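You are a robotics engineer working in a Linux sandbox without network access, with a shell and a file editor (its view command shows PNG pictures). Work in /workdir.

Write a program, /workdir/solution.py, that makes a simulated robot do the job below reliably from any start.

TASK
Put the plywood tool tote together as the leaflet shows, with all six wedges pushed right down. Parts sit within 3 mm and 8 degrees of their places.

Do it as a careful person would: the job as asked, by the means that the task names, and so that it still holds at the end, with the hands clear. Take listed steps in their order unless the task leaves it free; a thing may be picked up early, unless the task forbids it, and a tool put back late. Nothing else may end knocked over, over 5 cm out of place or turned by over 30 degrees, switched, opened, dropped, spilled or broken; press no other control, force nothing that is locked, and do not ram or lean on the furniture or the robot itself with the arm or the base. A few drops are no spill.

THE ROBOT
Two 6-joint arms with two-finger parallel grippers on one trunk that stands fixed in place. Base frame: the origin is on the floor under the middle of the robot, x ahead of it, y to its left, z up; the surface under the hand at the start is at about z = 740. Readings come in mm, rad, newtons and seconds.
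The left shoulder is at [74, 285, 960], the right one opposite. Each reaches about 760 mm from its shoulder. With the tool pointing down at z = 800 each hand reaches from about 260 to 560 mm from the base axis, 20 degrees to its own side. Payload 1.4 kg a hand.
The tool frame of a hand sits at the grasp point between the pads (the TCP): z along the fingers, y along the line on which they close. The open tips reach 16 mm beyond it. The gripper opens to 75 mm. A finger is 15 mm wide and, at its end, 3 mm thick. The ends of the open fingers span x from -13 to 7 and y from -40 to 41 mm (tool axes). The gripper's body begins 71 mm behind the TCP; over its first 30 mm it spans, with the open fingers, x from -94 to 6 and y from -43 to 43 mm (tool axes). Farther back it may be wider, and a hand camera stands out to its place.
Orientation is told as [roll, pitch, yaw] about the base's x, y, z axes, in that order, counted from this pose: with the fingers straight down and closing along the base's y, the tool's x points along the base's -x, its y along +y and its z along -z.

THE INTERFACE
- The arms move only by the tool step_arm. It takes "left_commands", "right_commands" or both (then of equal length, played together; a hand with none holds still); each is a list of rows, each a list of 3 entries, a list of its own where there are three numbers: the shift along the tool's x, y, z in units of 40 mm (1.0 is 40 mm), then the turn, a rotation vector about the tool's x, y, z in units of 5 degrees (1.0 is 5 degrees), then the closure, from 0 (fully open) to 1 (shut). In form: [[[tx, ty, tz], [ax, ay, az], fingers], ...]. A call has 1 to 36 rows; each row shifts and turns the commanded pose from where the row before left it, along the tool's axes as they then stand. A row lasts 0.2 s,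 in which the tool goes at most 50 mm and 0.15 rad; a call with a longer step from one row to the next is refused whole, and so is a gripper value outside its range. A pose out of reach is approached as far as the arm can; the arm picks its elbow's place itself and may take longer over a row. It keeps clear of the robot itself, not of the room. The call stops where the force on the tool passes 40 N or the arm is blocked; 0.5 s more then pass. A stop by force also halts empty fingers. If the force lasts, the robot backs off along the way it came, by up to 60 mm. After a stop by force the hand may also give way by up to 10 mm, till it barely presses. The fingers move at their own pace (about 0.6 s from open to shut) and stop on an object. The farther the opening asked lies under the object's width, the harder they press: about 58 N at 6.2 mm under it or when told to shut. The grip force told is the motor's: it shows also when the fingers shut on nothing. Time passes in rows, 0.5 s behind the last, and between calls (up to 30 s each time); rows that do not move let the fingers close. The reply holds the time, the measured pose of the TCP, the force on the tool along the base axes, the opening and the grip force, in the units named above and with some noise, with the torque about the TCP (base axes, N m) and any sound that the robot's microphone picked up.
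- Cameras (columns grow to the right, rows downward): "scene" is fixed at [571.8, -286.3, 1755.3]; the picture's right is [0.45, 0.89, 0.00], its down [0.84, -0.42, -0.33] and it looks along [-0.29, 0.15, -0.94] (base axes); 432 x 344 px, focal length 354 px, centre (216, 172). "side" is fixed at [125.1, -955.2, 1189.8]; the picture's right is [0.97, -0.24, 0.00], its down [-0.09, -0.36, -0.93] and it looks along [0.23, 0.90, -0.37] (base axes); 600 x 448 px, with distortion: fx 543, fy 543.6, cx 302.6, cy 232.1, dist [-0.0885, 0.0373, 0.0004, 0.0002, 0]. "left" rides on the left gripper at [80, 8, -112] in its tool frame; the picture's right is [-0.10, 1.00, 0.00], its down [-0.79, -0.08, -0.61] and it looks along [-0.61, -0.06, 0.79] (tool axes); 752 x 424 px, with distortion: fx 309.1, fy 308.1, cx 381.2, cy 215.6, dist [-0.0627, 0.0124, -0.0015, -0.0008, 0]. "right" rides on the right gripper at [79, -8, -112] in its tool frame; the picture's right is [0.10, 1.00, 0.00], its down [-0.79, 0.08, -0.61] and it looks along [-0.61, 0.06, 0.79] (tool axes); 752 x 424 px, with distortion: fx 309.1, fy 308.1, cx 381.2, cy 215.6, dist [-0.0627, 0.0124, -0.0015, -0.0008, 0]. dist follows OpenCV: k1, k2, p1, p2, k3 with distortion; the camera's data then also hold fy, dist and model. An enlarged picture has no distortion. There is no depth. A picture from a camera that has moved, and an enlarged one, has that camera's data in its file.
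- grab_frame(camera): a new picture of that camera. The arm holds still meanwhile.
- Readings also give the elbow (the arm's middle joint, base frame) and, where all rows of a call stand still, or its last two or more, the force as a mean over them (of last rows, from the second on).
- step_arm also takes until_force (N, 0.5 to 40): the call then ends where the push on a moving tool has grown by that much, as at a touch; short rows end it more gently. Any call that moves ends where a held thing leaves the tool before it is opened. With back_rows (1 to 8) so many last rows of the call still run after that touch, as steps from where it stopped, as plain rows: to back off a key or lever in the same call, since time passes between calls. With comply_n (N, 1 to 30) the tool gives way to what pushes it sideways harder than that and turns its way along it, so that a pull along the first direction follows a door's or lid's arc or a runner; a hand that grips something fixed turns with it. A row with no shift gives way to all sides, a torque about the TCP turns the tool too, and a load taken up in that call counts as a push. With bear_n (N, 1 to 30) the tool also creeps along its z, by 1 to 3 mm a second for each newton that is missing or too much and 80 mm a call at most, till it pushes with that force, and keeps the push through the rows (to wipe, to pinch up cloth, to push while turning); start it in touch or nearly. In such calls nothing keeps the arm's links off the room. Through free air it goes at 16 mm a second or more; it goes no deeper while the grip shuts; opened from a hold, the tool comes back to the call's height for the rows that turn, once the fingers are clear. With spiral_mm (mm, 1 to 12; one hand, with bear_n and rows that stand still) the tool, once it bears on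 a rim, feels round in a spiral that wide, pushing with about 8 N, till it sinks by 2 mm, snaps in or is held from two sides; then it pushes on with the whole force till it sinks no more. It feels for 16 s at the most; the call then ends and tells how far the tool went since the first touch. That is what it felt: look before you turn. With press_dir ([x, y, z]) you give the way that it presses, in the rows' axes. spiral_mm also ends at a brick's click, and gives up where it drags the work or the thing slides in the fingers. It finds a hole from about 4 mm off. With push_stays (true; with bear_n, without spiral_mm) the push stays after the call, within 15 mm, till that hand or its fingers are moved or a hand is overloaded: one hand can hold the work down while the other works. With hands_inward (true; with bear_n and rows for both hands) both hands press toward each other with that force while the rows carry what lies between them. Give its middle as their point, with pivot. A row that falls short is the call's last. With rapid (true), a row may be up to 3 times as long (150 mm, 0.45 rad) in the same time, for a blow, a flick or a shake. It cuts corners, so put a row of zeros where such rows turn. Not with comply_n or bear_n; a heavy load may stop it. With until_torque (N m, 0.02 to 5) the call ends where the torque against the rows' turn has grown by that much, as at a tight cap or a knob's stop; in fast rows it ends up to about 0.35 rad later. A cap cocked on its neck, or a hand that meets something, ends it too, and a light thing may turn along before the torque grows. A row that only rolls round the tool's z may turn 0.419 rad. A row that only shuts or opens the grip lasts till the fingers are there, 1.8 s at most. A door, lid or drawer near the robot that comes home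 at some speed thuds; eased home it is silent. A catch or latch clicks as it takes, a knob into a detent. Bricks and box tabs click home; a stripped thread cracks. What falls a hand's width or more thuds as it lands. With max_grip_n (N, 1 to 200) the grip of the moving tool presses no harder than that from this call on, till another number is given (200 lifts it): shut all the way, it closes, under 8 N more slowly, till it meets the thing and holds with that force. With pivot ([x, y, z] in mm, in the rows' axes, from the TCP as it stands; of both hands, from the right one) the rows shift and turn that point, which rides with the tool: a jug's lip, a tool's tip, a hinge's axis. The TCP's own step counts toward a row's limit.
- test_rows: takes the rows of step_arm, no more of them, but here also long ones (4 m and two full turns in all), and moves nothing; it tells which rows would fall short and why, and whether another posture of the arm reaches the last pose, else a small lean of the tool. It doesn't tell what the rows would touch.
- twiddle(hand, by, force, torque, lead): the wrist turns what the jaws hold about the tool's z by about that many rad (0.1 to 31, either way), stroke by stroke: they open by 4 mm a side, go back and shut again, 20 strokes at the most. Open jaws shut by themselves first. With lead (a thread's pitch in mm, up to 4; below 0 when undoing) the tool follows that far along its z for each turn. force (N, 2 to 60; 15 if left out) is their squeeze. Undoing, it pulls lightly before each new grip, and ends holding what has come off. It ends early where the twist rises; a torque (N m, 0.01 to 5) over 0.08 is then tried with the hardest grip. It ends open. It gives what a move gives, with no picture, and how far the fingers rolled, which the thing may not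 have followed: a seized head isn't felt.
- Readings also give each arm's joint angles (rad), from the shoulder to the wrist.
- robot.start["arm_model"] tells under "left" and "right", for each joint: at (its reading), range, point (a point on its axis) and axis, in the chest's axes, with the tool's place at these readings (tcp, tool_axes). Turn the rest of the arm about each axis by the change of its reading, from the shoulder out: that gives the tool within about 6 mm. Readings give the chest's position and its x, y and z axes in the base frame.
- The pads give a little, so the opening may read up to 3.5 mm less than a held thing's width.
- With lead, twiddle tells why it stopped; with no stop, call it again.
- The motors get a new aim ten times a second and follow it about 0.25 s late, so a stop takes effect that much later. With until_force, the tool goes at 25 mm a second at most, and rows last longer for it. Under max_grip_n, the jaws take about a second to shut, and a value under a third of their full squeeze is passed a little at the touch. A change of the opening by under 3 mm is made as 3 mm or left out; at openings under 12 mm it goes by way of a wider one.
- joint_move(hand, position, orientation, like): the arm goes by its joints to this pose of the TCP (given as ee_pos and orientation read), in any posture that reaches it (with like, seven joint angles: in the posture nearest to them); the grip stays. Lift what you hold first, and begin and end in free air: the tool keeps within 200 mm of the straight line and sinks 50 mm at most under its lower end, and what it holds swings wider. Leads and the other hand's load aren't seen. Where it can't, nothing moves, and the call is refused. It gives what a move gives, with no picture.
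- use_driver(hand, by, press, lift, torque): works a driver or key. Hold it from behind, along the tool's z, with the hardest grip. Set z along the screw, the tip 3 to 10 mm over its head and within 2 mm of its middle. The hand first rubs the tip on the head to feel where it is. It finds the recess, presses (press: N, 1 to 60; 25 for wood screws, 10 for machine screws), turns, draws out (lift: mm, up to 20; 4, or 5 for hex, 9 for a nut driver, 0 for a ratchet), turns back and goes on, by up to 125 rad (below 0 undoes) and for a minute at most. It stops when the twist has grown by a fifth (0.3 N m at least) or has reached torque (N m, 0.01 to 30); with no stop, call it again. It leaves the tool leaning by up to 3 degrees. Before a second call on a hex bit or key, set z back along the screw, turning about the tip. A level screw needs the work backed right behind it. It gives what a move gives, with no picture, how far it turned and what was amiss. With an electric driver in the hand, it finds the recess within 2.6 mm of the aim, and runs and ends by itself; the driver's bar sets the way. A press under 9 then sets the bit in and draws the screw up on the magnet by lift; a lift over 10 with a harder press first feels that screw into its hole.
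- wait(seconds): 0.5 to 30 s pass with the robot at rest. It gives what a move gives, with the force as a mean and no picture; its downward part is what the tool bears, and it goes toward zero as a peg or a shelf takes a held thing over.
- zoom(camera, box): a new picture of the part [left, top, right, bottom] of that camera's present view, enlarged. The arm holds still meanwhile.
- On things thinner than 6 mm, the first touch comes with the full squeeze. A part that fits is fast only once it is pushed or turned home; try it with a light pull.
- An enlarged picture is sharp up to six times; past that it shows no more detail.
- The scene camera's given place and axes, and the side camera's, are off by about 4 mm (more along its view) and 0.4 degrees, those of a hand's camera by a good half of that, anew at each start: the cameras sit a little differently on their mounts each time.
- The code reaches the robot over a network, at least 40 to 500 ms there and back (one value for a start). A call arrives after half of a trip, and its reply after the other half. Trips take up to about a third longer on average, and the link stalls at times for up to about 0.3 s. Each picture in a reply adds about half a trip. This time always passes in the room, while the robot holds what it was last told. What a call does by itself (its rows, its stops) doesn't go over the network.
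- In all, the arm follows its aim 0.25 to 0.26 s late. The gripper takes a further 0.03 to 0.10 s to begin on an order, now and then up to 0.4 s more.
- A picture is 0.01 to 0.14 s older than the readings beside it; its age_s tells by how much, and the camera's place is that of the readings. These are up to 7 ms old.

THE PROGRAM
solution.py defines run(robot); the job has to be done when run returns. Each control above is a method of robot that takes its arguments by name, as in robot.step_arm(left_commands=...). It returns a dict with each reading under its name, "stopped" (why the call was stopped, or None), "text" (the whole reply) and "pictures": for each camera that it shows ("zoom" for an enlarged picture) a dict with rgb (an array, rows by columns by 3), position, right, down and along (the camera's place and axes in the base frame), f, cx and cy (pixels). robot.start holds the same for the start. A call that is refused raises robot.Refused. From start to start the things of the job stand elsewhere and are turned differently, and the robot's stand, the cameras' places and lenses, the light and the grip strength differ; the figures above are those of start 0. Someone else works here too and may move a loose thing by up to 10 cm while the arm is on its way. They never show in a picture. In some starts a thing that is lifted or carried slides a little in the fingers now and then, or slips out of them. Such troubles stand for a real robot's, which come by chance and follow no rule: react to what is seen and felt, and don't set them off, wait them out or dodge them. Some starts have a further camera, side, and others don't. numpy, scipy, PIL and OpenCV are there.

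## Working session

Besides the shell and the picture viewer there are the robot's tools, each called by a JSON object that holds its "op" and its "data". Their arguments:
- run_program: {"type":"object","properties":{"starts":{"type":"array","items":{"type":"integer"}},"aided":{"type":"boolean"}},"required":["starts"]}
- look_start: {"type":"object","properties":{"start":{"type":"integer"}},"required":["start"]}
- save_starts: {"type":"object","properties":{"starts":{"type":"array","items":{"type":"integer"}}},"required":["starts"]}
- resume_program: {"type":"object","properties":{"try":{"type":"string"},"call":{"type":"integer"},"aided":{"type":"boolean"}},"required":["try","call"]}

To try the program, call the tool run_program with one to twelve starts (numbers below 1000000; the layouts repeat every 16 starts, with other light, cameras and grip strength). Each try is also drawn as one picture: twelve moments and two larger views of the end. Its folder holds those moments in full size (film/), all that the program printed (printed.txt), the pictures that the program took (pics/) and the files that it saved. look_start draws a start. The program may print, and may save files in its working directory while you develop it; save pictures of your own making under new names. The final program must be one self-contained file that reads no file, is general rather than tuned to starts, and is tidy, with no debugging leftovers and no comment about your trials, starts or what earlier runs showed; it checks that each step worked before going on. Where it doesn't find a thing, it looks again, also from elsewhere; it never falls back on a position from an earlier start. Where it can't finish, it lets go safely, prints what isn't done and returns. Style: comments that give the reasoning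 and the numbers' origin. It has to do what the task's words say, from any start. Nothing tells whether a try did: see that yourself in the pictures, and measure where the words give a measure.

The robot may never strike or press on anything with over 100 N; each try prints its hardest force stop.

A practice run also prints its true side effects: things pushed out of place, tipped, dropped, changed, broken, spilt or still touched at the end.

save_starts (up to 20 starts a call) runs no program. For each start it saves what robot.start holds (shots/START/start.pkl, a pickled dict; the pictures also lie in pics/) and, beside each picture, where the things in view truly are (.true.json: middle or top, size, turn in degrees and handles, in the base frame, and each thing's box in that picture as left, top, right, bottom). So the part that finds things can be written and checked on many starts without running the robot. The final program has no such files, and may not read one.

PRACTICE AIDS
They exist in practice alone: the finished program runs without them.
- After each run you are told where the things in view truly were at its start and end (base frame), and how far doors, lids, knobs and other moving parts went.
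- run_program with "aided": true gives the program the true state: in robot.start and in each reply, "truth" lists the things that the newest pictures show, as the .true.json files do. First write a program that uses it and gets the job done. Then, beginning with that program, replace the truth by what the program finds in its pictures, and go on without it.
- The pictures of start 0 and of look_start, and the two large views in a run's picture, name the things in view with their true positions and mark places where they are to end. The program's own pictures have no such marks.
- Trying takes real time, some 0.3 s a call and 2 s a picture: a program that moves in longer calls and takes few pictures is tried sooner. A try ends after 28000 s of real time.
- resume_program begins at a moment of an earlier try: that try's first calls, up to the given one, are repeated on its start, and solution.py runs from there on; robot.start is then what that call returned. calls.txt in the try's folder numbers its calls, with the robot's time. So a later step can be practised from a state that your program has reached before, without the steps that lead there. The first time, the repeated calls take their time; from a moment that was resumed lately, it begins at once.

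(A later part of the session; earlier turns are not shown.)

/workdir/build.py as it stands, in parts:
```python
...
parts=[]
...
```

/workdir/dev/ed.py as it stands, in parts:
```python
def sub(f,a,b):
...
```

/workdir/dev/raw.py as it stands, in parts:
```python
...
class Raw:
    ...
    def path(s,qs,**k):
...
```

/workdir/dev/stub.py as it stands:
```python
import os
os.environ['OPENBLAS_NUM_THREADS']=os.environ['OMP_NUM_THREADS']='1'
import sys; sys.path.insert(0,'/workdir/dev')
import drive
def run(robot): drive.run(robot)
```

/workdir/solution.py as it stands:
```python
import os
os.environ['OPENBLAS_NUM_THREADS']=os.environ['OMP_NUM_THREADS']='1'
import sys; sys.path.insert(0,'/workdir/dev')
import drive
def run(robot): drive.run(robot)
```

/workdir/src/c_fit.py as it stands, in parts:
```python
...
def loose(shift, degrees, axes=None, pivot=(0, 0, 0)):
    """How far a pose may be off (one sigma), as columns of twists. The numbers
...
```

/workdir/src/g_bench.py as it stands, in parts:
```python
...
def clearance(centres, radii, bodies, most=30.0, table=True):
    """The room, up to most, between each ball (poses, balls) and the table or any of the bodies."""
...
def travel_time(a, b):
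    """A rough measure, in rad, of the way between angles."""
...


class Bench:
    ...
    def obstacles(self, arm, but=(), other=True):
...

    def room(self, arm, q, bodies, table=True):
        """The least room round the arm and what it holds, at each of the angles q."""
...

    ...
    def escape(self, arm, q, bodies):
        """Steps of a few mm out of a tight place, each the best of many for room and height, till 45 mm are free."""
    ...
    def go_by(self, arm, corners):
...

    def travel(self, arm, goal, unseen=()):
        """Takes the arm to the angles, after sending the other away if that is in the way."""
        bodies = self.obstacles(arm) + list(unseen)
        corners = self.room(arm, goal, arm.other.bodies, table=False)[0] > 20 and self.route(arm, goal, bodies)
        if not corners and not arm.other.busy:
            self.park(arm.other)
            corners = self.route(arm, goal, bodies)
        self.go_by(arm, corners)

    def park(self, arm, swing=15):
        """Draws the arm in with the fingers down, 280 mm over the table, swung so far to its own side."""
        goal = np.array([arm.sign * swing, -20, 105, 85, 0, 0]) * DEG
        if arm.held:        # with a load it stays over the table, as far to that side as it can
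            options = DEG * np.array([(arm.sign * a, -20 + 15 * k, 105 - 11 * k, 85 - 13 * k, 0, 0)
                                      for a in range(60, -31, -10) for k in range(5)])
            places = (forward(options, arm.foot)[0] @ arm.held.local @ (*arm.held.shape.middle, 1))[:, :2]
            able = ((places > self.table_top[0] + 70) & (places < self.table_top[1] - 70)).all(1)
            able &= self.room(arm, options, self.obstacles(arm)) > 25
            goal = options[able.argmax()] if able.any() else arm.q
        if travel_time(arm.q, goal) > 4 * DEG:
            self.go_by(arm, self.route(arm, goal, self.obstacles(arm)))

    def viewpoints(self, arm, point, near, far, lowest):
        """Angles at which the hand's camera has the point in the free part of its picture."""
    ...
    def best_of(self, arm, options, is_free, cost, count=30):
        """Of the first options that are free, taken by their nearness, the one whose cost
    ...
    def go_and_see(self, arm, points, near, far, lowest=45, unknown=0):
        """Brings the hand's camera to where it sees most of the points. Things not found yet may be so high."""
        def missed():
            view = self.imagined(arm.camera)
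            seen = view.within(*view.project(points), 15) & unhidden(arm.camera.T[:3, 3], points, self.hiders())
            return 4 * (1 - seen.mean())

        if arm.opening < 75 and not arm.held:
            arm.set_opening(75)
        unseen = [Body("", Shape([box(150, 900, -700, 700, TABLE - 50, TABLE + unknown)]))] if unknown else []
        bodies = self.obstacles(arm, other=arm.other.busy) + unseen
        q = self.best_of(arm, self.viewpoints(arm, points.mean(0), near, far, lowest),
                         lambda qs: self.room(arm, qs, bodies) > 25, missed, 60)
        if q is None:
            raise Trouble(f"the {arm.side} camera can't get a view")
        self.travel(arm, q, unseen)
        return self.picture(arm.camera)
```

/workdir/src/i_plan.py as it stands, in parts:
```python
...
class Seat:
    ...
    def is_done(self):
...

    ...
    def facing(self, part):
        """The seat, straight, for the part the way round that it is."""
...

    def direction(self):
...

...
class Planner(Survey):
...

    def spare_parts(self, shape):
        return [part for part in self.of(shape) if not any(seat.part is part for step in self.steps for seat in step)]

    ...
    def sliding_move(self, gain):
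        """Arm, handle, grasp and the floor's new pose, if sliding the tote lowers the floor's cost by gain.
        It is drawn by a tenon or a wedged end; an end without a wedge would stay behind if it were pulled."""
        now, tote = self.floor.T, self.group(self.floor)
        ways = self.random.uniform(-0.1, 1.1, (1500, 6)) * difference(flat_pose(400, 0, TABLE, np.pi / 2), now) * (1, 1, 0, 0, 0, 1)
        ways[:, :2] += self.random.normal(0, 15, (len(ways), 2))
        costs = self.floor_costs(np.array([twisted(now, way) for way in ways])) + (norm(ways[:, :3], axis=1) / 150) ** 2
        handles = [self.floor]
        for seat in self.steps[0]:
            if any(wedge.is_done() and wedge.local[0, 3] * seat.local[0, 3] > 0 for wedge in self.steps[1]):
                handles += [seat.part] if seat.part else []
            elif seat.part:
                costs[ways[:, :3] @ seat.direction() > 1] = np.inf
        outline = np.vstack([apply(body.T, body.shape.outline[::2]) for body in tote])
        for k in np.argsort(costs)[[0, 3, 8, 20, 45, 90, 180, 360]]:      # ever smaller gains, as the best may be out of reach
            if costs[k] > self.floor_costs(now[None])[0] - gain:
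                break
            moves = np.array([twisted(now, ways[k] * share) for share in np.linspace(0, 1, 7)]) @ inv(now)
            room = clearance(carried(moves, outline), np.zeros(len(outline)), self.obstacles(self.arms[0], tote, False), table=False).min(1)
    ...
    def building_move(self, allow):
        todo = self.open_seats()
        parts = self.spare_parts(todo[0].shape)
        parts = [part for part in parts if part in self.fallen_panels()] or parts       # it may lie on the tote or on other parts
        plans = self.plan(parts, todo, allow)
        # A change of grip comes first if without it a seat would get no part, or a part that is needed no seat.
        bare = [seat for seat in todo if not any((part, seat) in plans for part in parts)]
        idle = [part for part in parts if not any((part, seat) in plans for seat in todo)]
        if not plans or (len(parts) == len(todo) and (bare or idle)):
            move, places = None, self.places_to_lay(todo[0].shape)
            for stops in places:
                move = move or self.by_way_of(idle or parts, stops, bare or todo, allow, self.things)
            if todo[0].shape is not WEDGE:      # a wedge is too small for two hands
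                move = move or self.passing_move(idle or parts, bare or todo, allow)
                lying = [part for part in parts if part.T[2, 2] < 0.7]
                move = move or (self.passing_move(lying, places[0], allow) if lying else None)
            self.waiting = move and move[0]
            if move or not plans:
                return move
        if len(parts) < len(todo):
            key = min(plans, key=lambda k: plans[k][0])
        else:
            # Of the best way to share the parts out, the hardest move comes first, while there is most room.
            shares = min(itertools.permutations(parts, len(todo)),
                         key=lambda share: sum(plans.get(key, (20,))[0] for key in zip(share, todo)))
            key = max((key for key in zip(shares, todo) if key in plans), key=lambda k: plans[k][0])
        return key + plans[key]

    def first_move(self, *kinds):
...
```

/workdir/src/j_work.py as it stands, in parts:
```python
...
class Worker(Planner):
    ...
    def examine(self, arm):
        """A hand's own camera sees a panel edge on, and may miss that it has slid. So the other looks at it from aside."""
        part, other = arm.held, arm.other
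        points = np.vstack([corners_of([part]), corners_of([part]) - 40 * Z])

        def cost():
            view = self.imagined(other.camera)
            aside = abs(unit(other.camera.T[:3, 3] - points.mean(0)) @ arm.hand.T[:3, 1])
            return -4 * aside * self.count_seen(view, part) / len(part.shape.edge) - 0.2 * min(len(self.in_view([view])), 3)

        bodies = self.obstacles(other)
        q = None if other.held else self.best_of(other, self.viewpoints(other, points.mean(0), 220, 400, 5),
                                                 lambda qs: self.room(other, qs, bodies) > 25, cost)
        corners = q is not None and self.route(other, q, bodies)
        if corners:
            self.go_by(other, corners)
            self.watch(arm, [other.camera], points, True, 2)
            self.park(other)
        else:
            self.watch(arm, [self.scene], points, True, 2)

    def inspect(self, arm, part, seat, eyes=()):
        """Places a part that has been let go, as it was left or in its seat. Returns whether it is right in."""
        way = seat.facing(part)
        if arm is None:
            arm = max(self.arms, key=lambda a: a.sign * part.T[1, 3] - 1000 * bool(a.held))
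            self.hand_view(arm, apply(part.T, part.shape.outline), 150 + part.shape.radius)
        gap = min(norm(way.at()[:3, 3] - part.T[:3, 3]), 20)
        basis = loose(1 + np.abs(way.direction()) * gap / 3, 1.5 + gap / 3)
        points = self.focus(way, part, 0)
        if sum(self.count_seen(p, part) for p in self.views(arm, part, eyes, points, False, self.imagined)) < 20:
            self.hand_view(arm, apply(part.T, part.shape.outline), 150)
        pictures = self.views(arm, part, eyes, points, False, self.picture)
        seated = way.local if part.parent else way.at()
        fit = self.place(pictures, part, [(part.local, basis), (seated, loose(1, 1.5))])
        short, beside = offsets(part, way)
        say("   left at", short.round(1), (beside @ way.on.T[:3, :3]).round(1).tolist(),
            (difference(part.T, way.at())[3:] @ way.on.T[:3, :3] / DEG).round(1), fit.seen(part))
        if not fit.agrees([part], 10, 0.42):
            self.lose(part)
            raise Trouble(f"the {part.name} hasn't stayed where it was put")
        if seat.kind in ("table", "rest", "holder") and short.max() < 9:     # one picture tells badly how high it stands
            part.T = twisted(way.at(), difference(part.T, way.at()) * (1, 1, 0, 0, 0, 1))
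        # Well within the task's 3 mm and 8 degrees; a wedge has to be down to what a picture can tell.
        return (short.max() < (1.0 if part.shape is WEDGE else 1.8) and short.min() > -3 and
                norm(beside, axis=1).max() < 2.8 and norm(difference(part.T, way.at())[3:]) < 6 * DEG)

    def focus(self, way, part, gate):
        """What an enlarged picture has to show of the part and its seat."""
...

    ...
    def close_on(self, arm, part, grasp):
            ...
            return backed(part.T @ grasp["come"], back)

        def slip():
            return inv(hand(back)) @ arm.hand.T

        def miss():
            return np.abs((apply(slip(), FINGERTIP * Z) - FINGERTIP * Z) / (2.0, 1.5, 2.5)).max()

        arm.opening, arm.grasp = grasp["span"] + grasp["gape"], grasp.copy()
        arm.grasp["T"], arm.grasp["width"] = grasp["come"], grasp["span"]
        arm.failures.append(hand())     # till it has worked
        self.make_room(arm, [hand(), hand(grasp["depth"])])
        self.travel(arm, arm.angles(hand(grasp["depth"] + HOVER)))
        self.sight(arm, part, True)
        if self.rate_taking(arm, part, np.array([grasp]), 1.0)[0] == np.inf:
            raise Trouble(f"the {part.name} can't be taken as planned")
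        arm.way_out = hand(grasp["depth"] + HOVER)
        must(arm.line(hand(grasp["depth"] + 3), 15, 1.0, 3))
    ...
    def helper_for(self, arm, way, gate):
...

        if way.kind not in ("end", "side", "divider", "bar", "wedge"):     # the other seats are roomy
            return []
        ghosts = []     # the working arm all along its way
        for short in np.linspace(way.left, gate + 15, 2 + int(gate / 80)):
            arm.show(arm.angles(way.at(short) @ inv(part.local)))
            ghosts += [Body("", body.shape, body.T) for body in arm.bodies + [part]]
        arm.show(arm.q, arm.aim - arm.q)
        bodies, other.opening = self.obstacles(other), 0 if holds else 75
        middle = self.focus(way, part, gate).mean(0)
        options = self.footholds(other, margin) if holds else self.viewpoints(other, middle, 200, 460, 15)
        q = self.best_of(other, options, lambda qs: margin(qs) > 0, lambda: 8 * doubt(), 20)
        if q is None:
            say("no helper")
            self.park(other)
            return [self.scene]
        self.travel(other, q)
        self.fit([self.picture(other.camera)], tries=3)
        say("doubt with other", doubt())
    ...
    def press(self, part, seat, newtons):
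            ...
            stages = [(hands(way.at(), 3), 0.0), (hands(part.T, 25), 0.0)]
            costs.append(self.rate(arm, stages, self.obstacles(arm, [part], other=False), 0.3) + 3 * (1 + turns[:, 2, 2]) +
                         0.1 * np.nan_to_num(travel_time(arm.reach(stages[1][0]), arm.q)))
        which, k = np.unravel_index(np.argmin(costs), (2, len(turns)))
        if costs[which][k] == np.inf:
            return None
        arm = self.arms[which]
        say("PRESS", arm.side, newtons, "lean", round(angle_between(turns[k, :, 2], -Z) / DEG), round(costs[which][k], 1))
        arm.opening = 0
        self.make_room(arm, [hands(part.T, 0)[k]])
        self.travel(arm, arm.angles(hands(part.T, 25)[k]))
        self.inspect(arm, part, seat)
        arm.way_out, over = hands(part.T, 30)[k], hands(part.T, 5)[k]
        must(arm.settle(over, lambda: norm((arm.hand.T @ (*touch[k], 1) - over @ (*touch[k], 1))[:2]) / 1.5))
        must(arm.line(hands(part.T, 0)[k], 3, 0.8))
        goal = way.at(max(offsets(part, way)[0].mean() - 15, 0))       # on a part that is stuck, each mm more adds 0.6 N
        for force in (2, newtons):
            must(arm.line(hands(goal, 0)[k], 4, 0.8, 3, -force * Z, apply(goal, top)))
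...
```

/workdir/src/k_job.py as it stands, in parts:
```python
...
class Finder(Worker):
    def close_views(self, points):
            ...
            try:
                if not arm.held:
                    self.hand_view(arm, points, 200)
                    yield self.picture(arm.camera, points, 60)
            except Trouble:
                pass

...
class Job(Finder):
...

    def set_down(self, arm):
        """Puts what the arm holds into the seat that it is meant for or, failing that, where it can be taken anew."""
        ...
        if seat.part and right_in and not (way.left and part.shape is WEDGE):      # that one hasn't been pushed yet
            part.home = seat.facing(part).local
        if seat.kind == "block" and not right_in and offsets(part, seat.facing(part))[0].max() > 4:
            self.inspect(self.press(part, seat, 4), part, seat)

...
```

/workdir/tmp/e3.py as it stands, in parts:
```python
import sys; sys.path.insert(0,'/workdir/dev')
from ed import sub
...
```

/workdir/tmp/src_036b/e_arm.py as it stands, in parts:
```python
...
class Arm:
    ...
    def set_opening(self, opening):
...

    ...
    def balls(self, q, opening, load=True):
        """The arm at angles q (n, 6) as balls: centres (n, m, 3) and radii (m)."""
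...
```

```bash
cd /workdir; cp -r src tmp/src_038; cat dev/ed.py; cat > tmp/e1.py <<'EOF'
import sys; sys.path.insert(0,'/workdir/dev')
from ed import sub
# --- fix 2: leave tight places by the steepest way, open only then
sub('g_bench','''    def travel(self, arm, goal, unseen=()):''','''    def ready(self, arm, opening):
        """Sets the opening for the empty hand's next move. If it is close to something, it first backs off as it is."""
        bodies = self.obstacles(arm)
        if clearance(*arm.balls(arm.q, max(opening, arm.opening)), bodies).min() < 12:
            say("      back off", arm.side, self.room(arm, arm.q, bodies).round())
            self.go_by(arm, self.escape(arm, arm.q, bodies))
        arm.opening = opening

    def travel(self, arm, goal, unseen=()):''')
sub('g_bench','''            goal = options[able.argmax()] if able.any() else arm.q
        if travel_time(arm.q, goal) > 4 * DEG:
''','''            goal = options[able.argmax()] if able.any() else arm.q
        else:
            self.ready(arm, arm.opening)
        if travel_time(arm.q, goal) > 4 * DEG:
''')
sub('g_bench','''        if arm.opening < 75 and not arm.held:
            arm.set_opening(75)
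''','''        if not arm.held:
            self.ready(arm, 75)
''')
sub('j_work','''        arm.opening, arm.grasp = grasp["span"] + grasp["gape"], grasp.copy()
''','''        self.ready(arm, grasp["span"] + grasp["gape"])
        arm.grasp = grasp.copy()
''')
sub('j_work','''        bodies, other.opening = self.obstacles(other), 0 if holds else 75
        middle = self.focus(way, part, gate).mean(0)
''','''        self.ready(other, 0 if holds else 75)
        bodies, middle = self.obstacles(other), self.focus(way, part, gate).mean(0)
''')
sub('j_work','''        arm.opening = 0
        self.make_room''','''        self.ready(arm, 0)
        self.make_room''')
sub('j_work','''        bodies = self.obstacles(other)
        q = None if other.held else self.best_of(other, self.viewpoints(other, points.mean(0), 220, 400, 5),
                                                 lambda qs: self.room(other, qs, bodies) > 25, cost)
''','''        bodies, q = self.obstacles(other), None
        if not other.held:
            self.ready(other, other.opening)
            q = self.best_of(other, self.viewpoints(other, points.mean(0), 220, 400, 5), lambda qs: self.room(other, qs, bodies) > 25, cost)
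''')
# --- fix 1: an end without a wedge stays behind when the floor creeps
sub('j_work','''        basis = loose(1 + np.abs(way.direction()) * gap / 3, 1.5 + gap / 3)
''','''        basis = loose(1 + np.abs(way.direction()) * max(gap / 3, 3 * (part.shape is END)), 1.5 + gap / 3)       # an end may have stayed behind
''')
sub('i_plan','''    def spare_parts(self, shape):''','''    def is_wedged(self, seat):
        """Whether a wedge holds the end of the tote that the seat is at."""
        return any(wedge.is_done() and wedge.local[0, 3] * seat.local[0, 3] > 0 for wedge in self.steps[1])

    def spare_parts(self, shape):''')
sub('i_plan','''            if any(wedge.is_done() and wedge.local[0, 3] * seat.local[0, 3] > 0 for wedge in self.steps[1]):
''','''            if self.is_wedged(seat):
''')
sub('i_plan','''            # Of the best way to share the parts out, the hardest move comes first, while there is most room.
''','''            # Of the best way to share the parts out, the hardest move comes first, while there is most room;
            # but each end gets a wedge before either gets its second.
''')
sub('i_plan','''            key = max((key for key in zip(shares, todo) if key in plans), key=lambda k: plans[k][0])
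''','''            key = max((key for key in zip(shares, todo) if key in plans),
                      key=lambda k: (k[1] in self.steps[1] and not self.is_wedged(k[1]), plans[k][0]))
''')
sub('k_job','''            part.home = seat.facing(part).local
        if seat.kind == "block"''','''            self.tick_off(seat)
        if seat.kind == "block"''')
sub('k_job','''            part.home = seat.facing(part).local
        elif pushed_by_hand:''','''            self.tick_off(seat)
        elif pushed_by_hand:''')
sub('k_job','''    def set_down(self, arm):''','''    def tick_off(self, seat):
        """Notes that a part is right in. Driving a wedge draws the floor along by some mm, and an
        end that has none stays behind; so that has to be looked at again."""
        seat.part.home = seat.facing(seat.part).local
        for end in self.steps[0] if seat in self.steps[1] else []:
            if end.part and not self.is_wedged(end):
                end.part.home = None

    def set_down(self, arm):''')
EOF
python tmp/e1.py; grep -n "opening" src/h_survey.py src/k_job.py; cat src/h_survey.py
```

```text
def sub(f,a,b):
    f='/workdir/'+f if f.endswith('.py') else '/workdir/src/'+f+'.py'
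    s=open(f).read(); assert s.count(a)==1,(f,s.count(a),a); open(f,'w').write(s.replace(a,b))
src/k_job.py:321:                arm.set_opening(10)     # the robot may stop one more call for what has left the fingers
src/k_job.py:391:                self.attempt(lambda: arm.set_opening(75))
# ---------------------------------------------------------------------------
# Taking stock of the bench
# ---------------------------------------------------------------------------

WORK_AREA = np.array([165, 760, -620, 620])     # what the arms can reach of the table
# What the arms keep out of at either side; a parked hand may swing over its lower part.
WALL = Shape([box(150, 1000, -200, 200, 0, TABLE + 250), box(150, 1000, -80, 80, TABLE + 250, 1500)])
HOLDER_SLOTS = {END: 55.0, SIDE: 0.0, DIVIDER: -55.0}


def corners_of(bodies):
    return np.vstack([apply(b.T, b.shape.corners) for b in bodies])


def around(point, reach):
    """The part of the work area within reach of the point."""
    area = np.repeat(point[:2], 2) + reach * np.array([-1, 1, -1, 1])
    return np.clip(area, np.repeat(WORK_AREA[::2], 2), np.repeat(WORK_AREA[1::2], 2))


class Survey(Bench):
    def of(self, shape):
        return [thing for thing in self.things if thing.shape is shape]

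    def overview(self):
        for arm in self.arms:
            if not arm.busy:
                self.park(arm, 105)
        return self.picture(self.scene)

    def hand_view(self, arm, points, near=260, unknown=0):
        """A picture of the points by the hand's camera, with the hand's pose put right by it."""
        picture = self.go_and_see(arm, points, near, near + 80, 50, unknown)
        if self.in_view([picture]):
            self.fit([picture], tries=3)
        return picture

    def hand_views(self, area, unknown):
        """Pictures by the hands' cameras that together cover the area, from its middle outward."""
        spots = [np.linspace(a, b, 2 * int((b - a) / 300) + 3)[1::2] for a, b in (area[:2], area[2:])]
        middle = area.reshape(2, 2).mean(1)
        for x, y in sorted(itertools.product(*spots), key=lambda spot: norm(spot - middle)):
            points = np.array([(x + a, y + b, TABLE) for a in (-100, 0, 100) for b in (-100, 0, 100)])
            for arm in sorted(self.arms, key=lambda a: -a.sign * y):
                try:
                    if not arm.held:
                        yield self.hand_view(arm, points, 340, unknown)
                        break
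                except Trouble:
                    pass

    def spot(self, picture, group, area, turns):
        """Looks for a group of bodies, the first of which carries the others, in the picture."""
        root, before = group[0], group[0].T
        lie = inv(flat_pose(*before[:2, 3], TABLE, heading(before)))
        members = [(body.shape, lie @ body.T) for body in group]
        new = [body for body in group if body not in self.things]
        places = [place @ members[0][1] for place in likely_places(picture, members, area, turns, 8)]
        places = [T for T in places if self.is_vacant(root.shape, T)] if root.shape in LIES else places
        self.things += new
        for root.T in places[:4]:
            zoom = self.picture(picture.camera, corners_of(group), 40)
            fit = Fit([zoom], group, self.hiders(), {root: on_table(8, 3)})
            if fit.agrees(group, 60, 0.55) or (not new and fit.agrees([root], 60, 0.65)):       # what it carried may have gone
                self.fit([zoom], {root: on_table(2, 1)})
                return zoom
        root.T = before
        self.things = [thing for thing in self.things if thing not in new]
        return None

    def survey(self):
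        self.things = []
        overview = self.overview()
        self.floor, self.block, self.rest = Body("floor", FLOOR), Body("block", BLOCK), Body("rest", REST)
        self.bar = Body("bar", BAR, pose(27 * Z), self.rest)
        wanted = [(group, WORK_AREA, (0, np.pi)) for group in ([self.floor], [self.block], [self.rest, self.bar])]
        for half in ((60, 620), (-620, -60)):
            holder = Body("holder", HOLDER)
            panels = [Body(name, shape, pose((0, y, 9)), holder)
                      for name, (shape, y) in zip(("end", "side", "divider"), HOLDER_SLOTS.items())]
            wanted.append(([holder] + panels, np.r_[WORK_AREA[:2], half], (0, 2 * np.pi)))
        for group, _, _ in wanted:
            group[0].T = pose(TABLE * Z)
        zooms = [zoom for zoom in (self.spot(overview, *want) for want in wanted) if zoom]
        if not zooms:
            raise Trouble("none of the parts is to be seen")
        roots = [thing for thing in self.things if thing.parent is None]
        self.fit(zooms, {self.scene: loose((4, 4, 6), 0.4), **{root: on_table(6, 1) for root in roots}})
        behind = max(thing.T[0, 3] for thing in roots if thing.shape is not HOLDER)
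        hiders = [Body("", body.shape, body.T, margin=3) for body in self.hiders()]      # as they stood for the overview
        edge = leaflet_edge(overview, (behind, np.mean([root.T[1, 3] for root in roots])), hiders)
        self.things += [Body("leaflet", LEAFLET, edge)] if edge is not None else []
        for group, area, turns in wanted:
            if group[0] not in self.things and not any(self.spot(p, group, area, turns) for p in self.hand_views(area, 165)):
                raise Trouble(f"the {group[0].name} is not to be seen")
        if self.floor.T[1, 0] < 0:      # from here on the floor's x points to the robot's left
            self.floor.T = self.floor.T @ HALF_TURN
        # The table stands square to the robot and comes at least as near as what stands on it.
        feet = corners_of([self.block] + self.of(HOLDER))
        near = feet[:, 0].min()
        sides = [table_side(overview, near, y, hiders) for y in (feet[:, 1].min(), feet[:, 1].max())]
        self.table_top = np.array([(near, sides[0] + 40), (WORK_AREA[1], sides[1] - 40)])
        # Other furniture stands close beside the table, which ends some 250 mm beyond the holders.
        self.walls = [Body("wall", WALL, pose(Y * y)) for y in (feet[:, 1].min() - 460, feet[:, 1].max() + 460)]
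        stretch = np.array([(x, y, 20) for x in np.linspace(-200, 200, 9) for y in (-60, 0, 60)])
        stretch = apply(self.block.T, stretch)
        self.spot_wedges(self.picture(self.scene, stretch, 10))
        for arm in self.arms:
            self.spot_wedges(self.hand_view(arm, stretch[arm.sign * (stretch[:, 1] - stretch[:, 1].mean()) > -60], unknown=50))
        self.find_wedges(self.block.T[:3, 3])

    def lose(self, part):
        part.ride_on(None)
        part.home = None
        self.things.remove(part)
        self.missing.append(part)
        for seat in itertools.chain(*self.steps):
            seat.part = None if seat.part is part else seat.part

    # Wedges

    def find_wedges(self, near, count=6):
        """Looks on, first round the point near, till so many wedges are known."""
        def views():
            yield self.overview()
            yield from self.hand_views(around(near, 140), 50)
            yield from self.hand_views(WORK_AREA, 50)

        pictures = views()
        while len(self.of(WEDGE)) < count:
            picture = next(pictures, None)
            if picture is None:
                raise Trouble("a wedge is not to be found")
            self.spot_wedges(picture)

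    def unexplained(self, picture):
        """The picture's redness, but for the wedges that are known."""
        known = covered(picture, [wedge.T for wedge in self.of(WEDGE)])
        return redness(picture) * (1 - cv2.dilate(known, np.ones((5, 5), np.uint8)))

    def spot_wedges(self, picture):
        """Takes a close look at each red patch of the picture and adds the wedges that it finds."""
        tried = np.zeros(picture.size[::-1], np.uint8)
        eye, leaflets = picture.camera.T[:3, 3], self.of(LEAFLET)
        while len(self.of(WEDGE)) < 6:
            red = cv2.morphologyEx((self.unexplained(picture) > 0.3).astype(np.uint8), cv2.MORPH_OPEN, np.ones((2, 2)))
            patches = []
            for k, (*_, size) in enumerate((found := cv2.connectedComponentsWithStats(red * (1 - tried)))[2][1:], 1):
                point = on_ray(picture, found[3][k], TABLE + 25)
                area = size * (norm(point - eye) / picture.f[0]) ** 2       # a head's top has 192 square mm
                if (80 < area < 5000 and (np.abs(around(point, 0)[::2] - point[:2]) < 25).all()
                        and unhidden(eye, point[None], leaflets + [self.trunk])[0]):
                    patches.append((min(area, 300), k))
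            if not patches:
                return
            patch = (found[1] == max(patches)[1]).astype(np.uint8)
            pixel = cv2.minMaxLoc(cv2.distanceTransform(patch, cv2.DIST_L2, 3))[3]
            wedge = self.identify(picture.camera, on_ray(picture, pixel, TABLE + 25))
            tried |= cv2.circle(patch * (wedge is None), pixel, 2, 1, -1).astype(np.uint8)

    def identify(self, camera, point):
        """Adds the wedge that the camera sees toward the point, if a close picture shows clearly how it lies."""
        picture = self.picture(camera, point, 45)
        eye, pixel = camera.T[:3, 3], picture.project(point)[0]
        evidence = self.unexplained(picture)
        # Where something stands before the place, a lack of red says nothing.
        grid = np.mgrid[0:picture.size[1]:4, 0:picture.size[0]:4]
        rays = picture.rays(grid[::-1].reshape(2, -1).T)
        free = unhidden(eye, eye + rays / norm(rays, axis=1)[:, None] * norm(point - eye), self.hiders())
        free = cv2.resize(free.reshape(grid.shape[1:]).astype(np.float32), tuple(picture.size.tolist()))
        evidence = np.maximum(evidence, -free)
        hole = loose((0.8, 0.6, 0), (1.5, 1.5, 4), self.block.T)
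        guesses = [(T, self.block, hole) for T in self.free_holes()
                   if norm(cross(apply(T, 13 * Z) - eye, unit(point - eye))) < 45]
        for level in TABLE + np.array([0, 9, 28, DECK_Z]):
            if self.bears(on_ray(picture, pixel, level + 8), level, 25):
                guesses += [(T, None, on_table(1.5, 6)) for T in wedge_guesses(picture, evidence, pixel, level)
                            if self.bears(apply(T, 8 * Z), level, 2) and self.is_vacant(WEDGE, T)]
        best = (0, None)
        for T, parent, play in guesses:
            wedge = Body("wedge", WEDGE, T)
            fit = Fit([picture], [wedge], self.hiders() + [wedge], {wedge: play}, 1)
            mask = covered(picture, [wedge.T]) > 0
            gain = evidence[mask].sum() * (norm(point - eye) / picture.f[0]) ** 2
            clear = fit.agrees([wedge], 22, 0.5) and evidence[mask].sum() > 0.5 * np.abs(evidence[mask]).sum()
            # Being in a hole explains the same patch with fewer free numbers.
            rating = gain + 15 * fit.score + 100 * bool(parent)
            if rating > best[0]:
                wedge.ride_on(parent)
                best = (rating, wedge if clear and gain > 120 else None)
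        if best[1]:
            self.things.append(best[1])
        return best[1]

    def free_holes(self):
        holes = [self.block.T @ pose((x, 0, 28)) for x in BLOCK_HOLES]
        return [T for T in holes if all(norm(wedge.T[:3, 3] - T[:3, 3]) > 10 for wedge in self.of(WEDGE))]

    def bears(self, point, level, reach):
        """Whether there is a surface at that level within reach of the point."""
        under = np.array([(*point[:2], level - 2)]) + reach * np.array([(0, 0, 0), X, -X, Y, -Y])
        return level == TABLE or any(((t.shape.distance(apply(inv(t.T), under)) < 0) &
                                      (t.shape.distance(apply(inv(t.T), under + 4 * Z)) > 0)).any() for t in self.things)

    def is_vacant(self, shape, T):
        return clearance(apply(shifted(T, 3 * Z), shape.outline)[None], np.zeros(len(shape.outline)), self.things).min() > -3
```

```bash
cd /workdir; cat > dev/cfg.py <<'EOF'
OV='keep'
TROUBLES=10
DROP={}
EOF
cp dev/stub.py solution.py; python build.py tmp/sol_test.py; cd dev; timeout 500 python t10.py 1 14 2>&1 | tail -25
```

```text
2942 lines; longest 164
[   0    0.0] SLIDE [-38. -58.] 11 cost [6.3] 1.2 left floor 0.5
14 bl:l0.9/-10 ta[ 446. -472.]:r4.7/-10 bl:r6.6/42A3.1 SLIDE[528. 104.]-11>[490.  47.]-1 re[479. 555.]:l2.9/-10A0.5 en:r1.7/-40 en:l1.7/-40 we:r4.7/-45A2.1 we:l4.6/5 we:r3.9/40 we:l2.8/40 si:l2.4/-40 si:r1.4/-30 di:r1.2/-40 di:l0.9/-30 ba:l2.6/0w20 we:r2.1/-40 we:l1.9/-50 66 s
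```

{"op": "run_program", "data": {"starts": [46,66,72,57]}}

```text
start 46: the program ran to its end; ended at 1843 s after 1114 calls; force stops 0; side effects: none; picture: runs/039_start46/film.png
truly, at the start (base frame, mm): tote floor middle [526.0, 107.0, 758.0], turned 79.0 degrees; handle bar middle [654.0, 63.0, 767.0], turned -88.0 degrees; tote end middle [534.0, 439.0, 824.0], turned -7.0 degrees; tote side middle [526.0, 385.0, 776.0], turned -7.0 degrees; tote divider middle [519.0, 330.0, 776.0], turned -7.0 degrees; tote end middle [476.0, -356.0, 824.0], turned -9.0 degrees; tote side middle [485.0, -301.0, 776.0], turned -9.0 degrees; tote divider middle [493.0, -247.0, 776.0], turned -9.0 degrees; wedge middle [376.0, 181.0, 763.0], turned -106.0 degrees; wedge middle [368.0, 98.0, 770.0], turned -94.0 degrees; wedge middle [365.0, 52.0, 770.0], turned -94.0 degrees; wedge middle [414.0, 20.0, 748.0], turned 77.0 degrees; wedge middle [359.0, -40.0, 770.0], turned -94.0 degrees; wedge middle [356.0, -86.0, 770.0], turned -94.0 degrees; wedge block middle [364.0, 29.0, 754.0], turned -94.0 degrees; right panel holder middle [485.0, -301.0, 752.0], turned -99.0 degrees
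truly, at the end (base frame, mm): tote floor middle [484.0, 361.0, 762.0], turned 119.0 degrees; handle bar middle [487.0, 355.0, 870.0], turned -60.0 degrees; tote end middle [434.0, 451.0, 822.0], turned 29.0 degrees; tote side middle [533.0, 387.0, 808.0], turned -61.0 degrees; tote divider middle [469.0, 389.0, 808.0], turned 29.0 degrees; tote end middle [536.0, 268.0, 815.0], turned 29.0 degrees; tote side middle [436.0, 333.0, 806.0], turned 119.0 degrees; tote divider middle [501.0, 330.0, 806.0], turned 29.0 degrees; wedge middle [402.0, 447.0, 786.0], turned -61.0 degrees; wedge middle [454.0, 477.0, 787.0], turned 119.0 degrees; wedge middle [545.0, 254.0, 876.0], turned -60.0 degrees; wedge middle [352.0, -84.0, 770.0], turned 87.0 degrees; wedge middle [514.0, 244.0, 778.0], turned -61.0 degrees; wedge middle [566.0, 274.0, 779.0], turned -61.0 degrees
Hitch: stopped in row 31 (left hand): the held thing left the tool; the commanded pose is now the measured one.
Hitch: the wedge doesn't go in.
Hitch: the wedge doesn't go in.
Hitch: the left hand hasn't got to its aim.
Hitch: the floor is not to be seen.
Hitch: the floor is not to be seen.
Hitch: the floor is not to be seen.
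Hitch: the left hand hasn't got to its aim.
Hitch: the left hand hasn't got to its aim.
Hitch: the left hand hasn't got to its aim.
Not done: bar, wedge.

start 66: the program ran to its end; ended at 2214 s after 1423 calls; force stops 0; side effects: none; picture: runs/039_start66/film.png
truly, at the start (base frame, mm): tote floor middle [516.0, 42.0, 758.0], turned -99.0 degrees; handle bar middle [644.0, 66.0, 767.0], turned -91.0 degrees; tote end middle [517.0, 422.0, 824.0], turned 1.0 degrees; tote side middle [518.0, 367.0, 776.0], turned 1.0 degrees; tote divider middle [520.0, 312.0, 776.0], turned 1.0 degrees; tote end middle [514.0, -370.0, 824.0], turned -1.0 degrees; tote side middle [515.0, -315.0, 776.0], turned -1.0 degrees; tote divider middle [515.0, -260.0, 776.0], turned -1.0 degrees; wedge middle [370.0, 145.0, 770.0], turned -90.0 degrees; wedge middle [336.0, 127.0, 763.0], turned 123.0 degrees; wedge middle [370.0, 53.0, 770.0], turned -90.0 degrees; wedge middle [370.0, 7.0, 770.0], turned -90.0 degrees; wedge middle [404.0, -19.0, 763.0], turned -177.0 degrees; wedge middle [403.0, -108.0, 763.0], turned -58.0 degrees; wedge block middle [370.0, 30.0, 754.0], turned -90.0 degrees; right panel holder middle [515.0, -315.0, 752.0], turned -91.0 degrees
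truly, at the end (base frame, mm): tote floor middle [481.0, 20.0, 758.0], turned -89.0 degrees; handle bar middle [481.0, -1.0, 866.0], turned -89.0 degrees; tote end middle [478.0, 124.0, 815.0], turned 1.0 degrees; tote side middle [536.0, 20.0, 803.0], turned -89.0 degrees; tote divider middle [480.0, 53.0, 803.0], turned 1.0 degrees; tote end middle [484.0, -86.0, 815.0], turned 1.0 degrees; tote side middle [425.0, 18.0, 803.0], turned 91.0 degrees; tote divider middle [482.0, -15.0, 803.0], turned 1.0 degrees; wedge middle [448.0, 135.0, 778.0], turned -89.0 degrees; wedge middle [509.0, 137.0, 778.0], turned 91.0 degrees; wedge middle [508.0, 423.0, 757.0], turned -8.0 degrees; wedge middle [348.0, -88.0, 770.0], turned -93.0 degrees; wedge middle [454.0, -97.0, 778.0], turned -89.0 degrees; wedge middle [514.0, -96.0, 778.0], turned 91.0 degrees
Hitch: the wedge doesn't go in.
Hitch: stopped in row 13 (left hand): the held thing left the tool; the commanded pose is now the measured one.
Hitch: the wedge doesn't go in.
Hitch: the wedge doesn't go in.
Hitch: the wedge doesn't go in.
Hitch: the wedge doesn't go in.
Hitch: the bar is not where it should be.
Hitch: the bar can't be pushed right in.
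Hitch: the bar can't be pushed right in.
Hitch: the bar can't be pushed right in.
Not done: bar, wedge, wedge.

start 72: the program ran to its end; ended at 1292 s after 721 calls; force stops 0; side effects: none; picture: runs/039_start72/film.png
truly, at the start (base frame, mm): tote floor middle [520.0, -188.0, 758.0], turned 77.0 degrees; handle bar middle [651.0, -170.0, 767.0], turned -90.0 degrees; tote end middle [554.0, 271.0, 824.0], turned -9.0 degrees; tote side middle [545.0, 217.0, 776.0], turned -9.0 degrees; tote divider middle [537.0, 162.0, 776.0], turned -9.0 degrees; tote end middle [509.0, -530.0, 824.0], turned -2.0 degrees; tote side middle [511.0, -475.0, 776.0], turned -2.0 degrees; tote divider middle [513.0, -420.0, 776.0], turned -2.0 degrees; wedge middle [426.0, 56.0, 746.0], turned 80.0 degrees; wedge middle [392.0, -44.0, 770.0], turned -92.0 degrees; wedge middle [391.0, -90.0, 770.0], turned -92.0 degrees; wedge middle [389.0, -136.0, 770.0], turned -92.0 degrees; wedge middle [388.0, -182.0, 770.0], turned -92.0 degrees; wedge middle [387.0, -228.0, 770.0], turned -92.0 degrees; wedge block middle [390.0, -113.0, 754.0], turned -92.0 degrees; right panel holder middle [511.0, -475.0, 752.0], turned -92.0 degrees
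truly, at the end (base frame, mm): tote floor middle [505.0, -55.0, 758.0], turned 88.0 degrees; handle bar middle [504.0, -55.0, 866.0], turned -92.0 degrees; tote end middle [508.0, 49.0, 815.0], turned -2.0 degrees; tote side middle [449.0, -54.0, 803.0], turned -92.0 degrees; tote divider middle [505.0, -21.0, 803.0], turned -2.0 degrees; tote end middle [501.0, -160.0, 815.0], turned -2.0 degrees; tote side middle [560.0, -57.0, 803.0], turned 88.0 degrees; tote divider middle [503.0, -89.0, 803.0], turned -2.0 degrees; wedge middle [500.0, -171.0, 876.0], turned 88.0 degrees; wedge middle [478.0, 62.0, 778.0], turned -92.0 degrees; wedge middle [538.0, 60.0, 778.0], turned -92.0 degrees; wedge middle [508.0, 60.0, 876.0], turned -92.0 degrees; wedge middle [531.0, -172.0, 778.0], turned -92.0 degrees; wedge middle [471.0, -171.0, 778.0], turned -92.0 degrees
Hitch: the wedge is not where it should be.
The tote is together and all six wedges are down.

start 57: the program ran to its end; ended at 1306 s after 778 calls; force stops 0; side effects: none; picture: runs/039_start57/film.png
truly, at the start (base frame, mm): tote floor middle [456.0, 162.0, 758.0], turned -90.0 degrees; handle bar middle [597.0, 144.0, 767.0], turned -85.0 degrees; tote end middle [475.0, 483.0, 824.0], turned -6.0 degrees; tote side middle [470.0, 428.0, 776.0], turned -6.0 degrees; tote divider middle [464.0, 373.0, 776.0], turned -6.0 degrees; tote end middle [484.0, -283.0, 824.0], turned 32.0 degrees; tote side middle [454.0, -237.0, 776.0], turned 32.0 degrees; tote divider middle [425.0, -190.0, 776.0], turned 32.0 degrees; wedge middle [317.0, 186.0, 770.0], turned -90.0 degrees; wedge middle [316.0, 140.0, 770.0], turned -90.0 degrees; wedge middle [350.0, 73.0, 763.0],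 turned -125.0 degrees; wedge middle [316.0, 48.0, 770.0], turned -90.0 degrees; wedge middle [315.0, 2.0, 770.0], turned -90.0 degrees; wedge middle [287.0, -14.0, 763.0], turned -2.0 degrees; wedge block middle [316.0, 71.0, 754.0], turned -90.0 degrees; right panel holder middle [454.0, -237.0, 752.0], turned -58.0 degrees
truly, at the end (base frame, mm): tote floor middle [432.0, 89.0, 758.0], turned -89.0 degrees; handle bar middle [431.0, 90.0, 866.0], turned -89.0 degrees; tote end middle [431.0, 194.0, 815.0], turned 1.0 degrees; tote side middle [487.0, 90.0, 803.0], turned -89.0 degrees; tote divider middle [431.0, 123.0, 803.0], turned 1.0 degrees; tote end middle [433.0, -16.0, 815.0], turned 1.0 degrees; tote side middle [376.0, 88.0, 803.0], turned 91.0 degrees; tote divider middle [432.0, 55.0, 803.0], turned 1.0 degrees; wedge middle [401.0, 205.0, 778.0], turned -89.0 degrees; wedge middle [461.0, 206.0, 778.0], turned 91.0 degrees; wedge middle [430.0, 206.0, 876.0], turned 91.0 degrees; wedge middle [432.0, -26.0, 876.0], turned -89.0 degrees; wedge middle [403.0, -27.0, 778.0], turned -89.0 degrees; wedge middle [463.0, -27.0, 778.0], turned 91.0 degrees
Hitch: the wedge is not where it should be.
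The tote is together and all six wedges are down.
```

```bash
cd /workdir; cat sl; C=170 ./sl 039_start46 | tail -90
```

```text
#!/bin/bash
# sl run [from] : very short log
W=130 /workdir/lg $1 ${2:-0} | grep -v -e "route sag" -e " cand " -e "in hand" -e CHECKP -e " gap " -e "take miss" -e " way " | sed -e 's/\[\[/[/;s/\]\]/]/;s/doubt with other/d/' | awk '{ if ($0 ~ / at \[/ && $0 !~ /left at/) {s=$0; sub(/.* at /,"",s); sub(/\] .*/,"]",s); printf "%s", s} else if ($0 ~ /left at/) {s=$0; sub(/.*left at /,"",s); sub(/\] .*\(/,"] (",s); printf " left%s", s} else if ($0 ~ /\] d /) {s=$0; sub(/.*\] d /,"",s); printf " d%s ", s} else {printf "\n%s ", $0}}' | cut -c1-${C:-300}; echo

[ 19 26.9] ===== block [371. 138. 768.] part [376. 175. 761.] left 0.9 left 0.0 ask 0.0 lean 5 w 16.0 [41.2][25.7][14.1][0.2] left[0.1] (40, 1.0)
[ 47 69.4] ===== table [ 420. -114. 748.] part [413. 15. 748.] left 3.2 left 0 ask 0.0 lean 35 w 12.0 
[ 59 102.6] !! stopped: stopped in row 31 (left hand): the held thing left the tool; the commanded pose is now the measured on 
[ 60 103.5] TROUBLE stopped in row 31 (left hand): the held thing left the tool; the commanded pose is now the measured one 
[ 71 116.4] FOUND wedge [ 446. -112. 748.] [0. 1. 0.] 
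[ 71 116.4] ===== block [361. 0. 768.] part [ 446. -112. 748.] right 6.3 left 10.4 ask 2.5 lean 40 w 12.0 [45.9][25.1][26.2][15.8][13.3] left[6.] (45, 1.0)
[ 104 174.7] PRESS right 4 lean 12 0.2 
[ 104 174.7] back off right [11.]  left[0.2] (56, 1.0) left[0.] (52, 1.0)
[ 116 195.3] SLIDE [-36. -61.] 11 cost [6.2] 1.1 left floor 0.5 
[ 127 220.2] back off left [12.] 
[ 136 236.7] ===== rest [498. 537. 748.] part [654. 58. 767.] left 3.0 left 4 ask 0.5 lean 10 w 20.0 [23. 22.7][7.1 6.4] left[2.1 1.3] (189, 0.93)
[ 156 279.1] ===== end [493. -58. 740.] part [ 477. -361. 749.] right 1.7 left 0 ask 0.0 lean 40 w 9.0  d0.20 [49. 49.4][44.5 44.2][7.3 8.7][0. 0.1] left[0.2 0.3] (284, 0
[ 197 348.7] ===== end [493. 149. 740.] part [532. 433. 749.] left 1.7 left 0 ask 0.0 lean 40 w 9.0 
[ 208 367.3] back off right [11.]  d0.22 [51.3 51.3][45.1 45.2][9.3 7.7][0.3 0.3] left[-0. 0.1] (175, 0.82)
[ 239 417.9] ===== wedge [462. -71. 776.] part [360. -45. 768.] right 5.7 left 14 ask 3.3 lean 46 w 16.0  d0.43 [42.9][26.1][26.1][16.2][12.7] left[0.2] (71, 1.0)
[ 280 503.8] PRESS right 12 lean 28 1.6  left[-0.2] (53, 0.98) left[-0.3] (51, 0.98) left[0.1 0.1] (112, 0.91)
[ 296 537.6] ===== wedge [523. 161. 776.] part [367. 93. 768.] left 4.7 left 0.0 ask 0.0 lean 5 w 16.0 
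[ 296 537.6] back off right [3.]  d0.41 [43.8][28.8][15.][-0.2]
[ 330 605.3] back off left [6.]  left[0.1] (66, 0.92)
[ 335 610.5] ===== wedge [521. -69. 776.] part [356. -91. 768.] right 3.7 left 0.0 ask 0.0 lean 40 w 16.0  d0.33 [44.9][25.2][27.4][25.3][21.1]
[ 375 685.9] stirred 2.5 [-4.3 -1. 0. ] [11.8][-0.1] left[-0.1] (67, 0.95)
[ 385 694.3] ===== wedge [461. 159. 776.] part [367. 140. 768.] left 2.7 left 0.0 ask 0.0 lean 40 w 16.0 
[ 402 727.0] back off right [9.]  d0.39 [42.4][27.8][15.5][0.3] left[0.8] (50, 0.98)
[ 422 750.6] ===== side [543. 45. 776.] part [526. 380. 749.] left 2.4 left 0 ask 0.0 lean 40 w 9.0 
[ 422 750.6] back off left [7.]  d0.37 [68.3 68.2][61.2 61.1][47.9 48.1][31.9 31.9][21.4 21.6][-0.4 0.4] left[-0.3 0.3] (198, 0.84)
[ 469 828.6] ===== side [432. 47. 776.] part [ 486. -305. 749.] right 1.2 left 0 ask 0.0 lean 30 w 9.0 
[ 481 849.7] back off left [11.]  d0.36 [84.4 80.8][60.2 60.6][58.8 59. ][58.5 58.8][54.8 53.6]
[ 506 896.7] stirred 2.5 [-2.1 -1.9 0. ] [42.6 45.3][33.2 33.1][30.7 31.1][32.8 33.3][25.3 24.1]
[ 524 925.3] stirred 2.5 [-0.4 -1.2 0. ] [17.6 20.1][-0. 0.3] left[-0.2 0.6] (249, 0.85)
[ 534 935.3] ===== divider [486. 10. 776.] part [ 497. -255. 749.] right 1.2 left 0 ask 0.0 lean 40 w 9.0 
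[ 534 935.3] back off right [10.]  d0.33 [81.2 80. ][58.1 58.5][47.2 47.2][32. 32.3][27.2 26.7]
[ 570 1000.0] stirred 2.5 [-0.7 -1.9 0. ] [17.9 18.3][0.9 0.1][0.2 0.4] left[0.6 0.8] (157, 0.85)
[ 583 1013.4] ===== divider [485. 76. 776.] part [519. 325. 749.] left 0.9 left 0 ask 0.0 lean 30 w 9.0 
[ 593 1029.9] back off right [8.]  d0.30 [77.5 76.8][60.6 60.5][48.4 48.5][31.1 30.9][31.4 31. ][20. 20.2][-0.4 0.1] left[ 0.3 -0.1] (155, 0.86)
[ 627 1082.8] ===== bar [485. 43. 866.] part [501. 538. 748.] left 2.7 left 0 ask 0.0 lean 0 w 20.0  d0.61 [264.1][253.][252.5][244.1]
[ 655 1134.4] stirred 2.5 [-2.1 0. 4.1] [232.3][187.4][145.][101.][59.6] d0.33 [59.4][43.4][29.2][-0.1] left[-0.] (328, 0.87)
[ 687 1172.7] ===== wedge [485. -74. 874.] part [364. 46. 768.] right 2.0 left 0.0 ask 0.0 lean 40 w 16.0 
[ 687 1172.7] back off left [12.]  d0.23 [43.5][25.6][21.]
[ 721 1236.6] stirred 2.5 [-3. -1.8 0. ] [10.7][0.1] left[-0.] (92, 1.0)
[ 731 1246.4] ===== wedge [486. 155. 874.] part [361. 0. 768.] left 2.1 left 0.0 ask 0.0 lean 30 w 12.0  d0.22 [43.2][28.2][21.3]
[ 759 1294.0] stirred 2.5 [-1.2 -0.3 0.1] [21.2]
[ 763 1302.2] stirred 3.5 [-1. -0.7 0. ] [21.2]
[ 767 1310.2] stirred 5 [-0.6 -1. 0. ] [21.][27.3][21.5]
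[ 778 1328.5] stirred 2.5 [-4.5 0.2 0.2] [21.]
[ 782 1336.7] stirred 3.5 [ 0.2 -0.4 -0. ] [21.1]
[ 786 1344.8] stirred 5 [ 2.5 -0.7 -0.1] [21.3][25.6][21.5]
[ 796 1360.5] stirred 2.5 [-3.6 0.2 0.2] [21.2]
[ 800 1368.5] stirred 3.5 [-0.4 -0.3 0. ] [21.2]
[ 804 1376.5] stirred 5 [ 2.2 -0.9 -0.1] [21.3]
[ 806 1376.5] TROUBLE the wedge doesn't go in  d0.22 [40.4][29.5][21.3]
[ 839 1434.1] stirred 2.5 [-2.7 -0.1 0. ] [21.2]
[ 843 1441.9] stirred 3.5 [-1.8 -0.7 0. ] [21.4]
[ 847 1449.8] stirred 5 [ 0.5 -1.4 0. ] [21.2][29.9][26.8][21.5]
[ 862 1474.1] stirred 2.5 [-1.9 0.2 0. ] [21.3]
[ 866 1482.2] stirred 3.5 [-1.5 0.1 0. ] [21.3]
[ 870 1490.1] stirred 5 [-0.8 -0.1 0. ] [21.2][27.9][27.4][21.4]
[ 885 1514.2] stirred 2.5 [-2.3 0. 0. ] [21.3]
[ 889 1522.1] stirred 3.5 [-0.7 -0.4 0. ] [21.3]
[ 893 1530.0] stirred 5 [ 0.7 -0.9 0. ] [21.2]
[ 895 1530.0] TROUBLE the wedge doesn't go in [44.7][28.7][26.1][14.1][0.5] left[0.6] (41, 1.0) left[-3.5] (247, 0.86)
[ 944 1608.3] TROUBLE the left hand hasn't got to its aim 
[1002 1678.2] TROUBLE the floor is not to be seen 
[1059 1747.0] TROUBLE the floor is not to be seen 
[1104 1808.8] TROUBLE the floor is not to be seen 
[1106 1821.3] TROUBLE the left hand hasn't got to its aim 
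[1108 1826.0] TROUBLE the left hand hasn't got to its aim 
[1110 1830.9] TROUBLE the left hand hasn't got to its aim 
```

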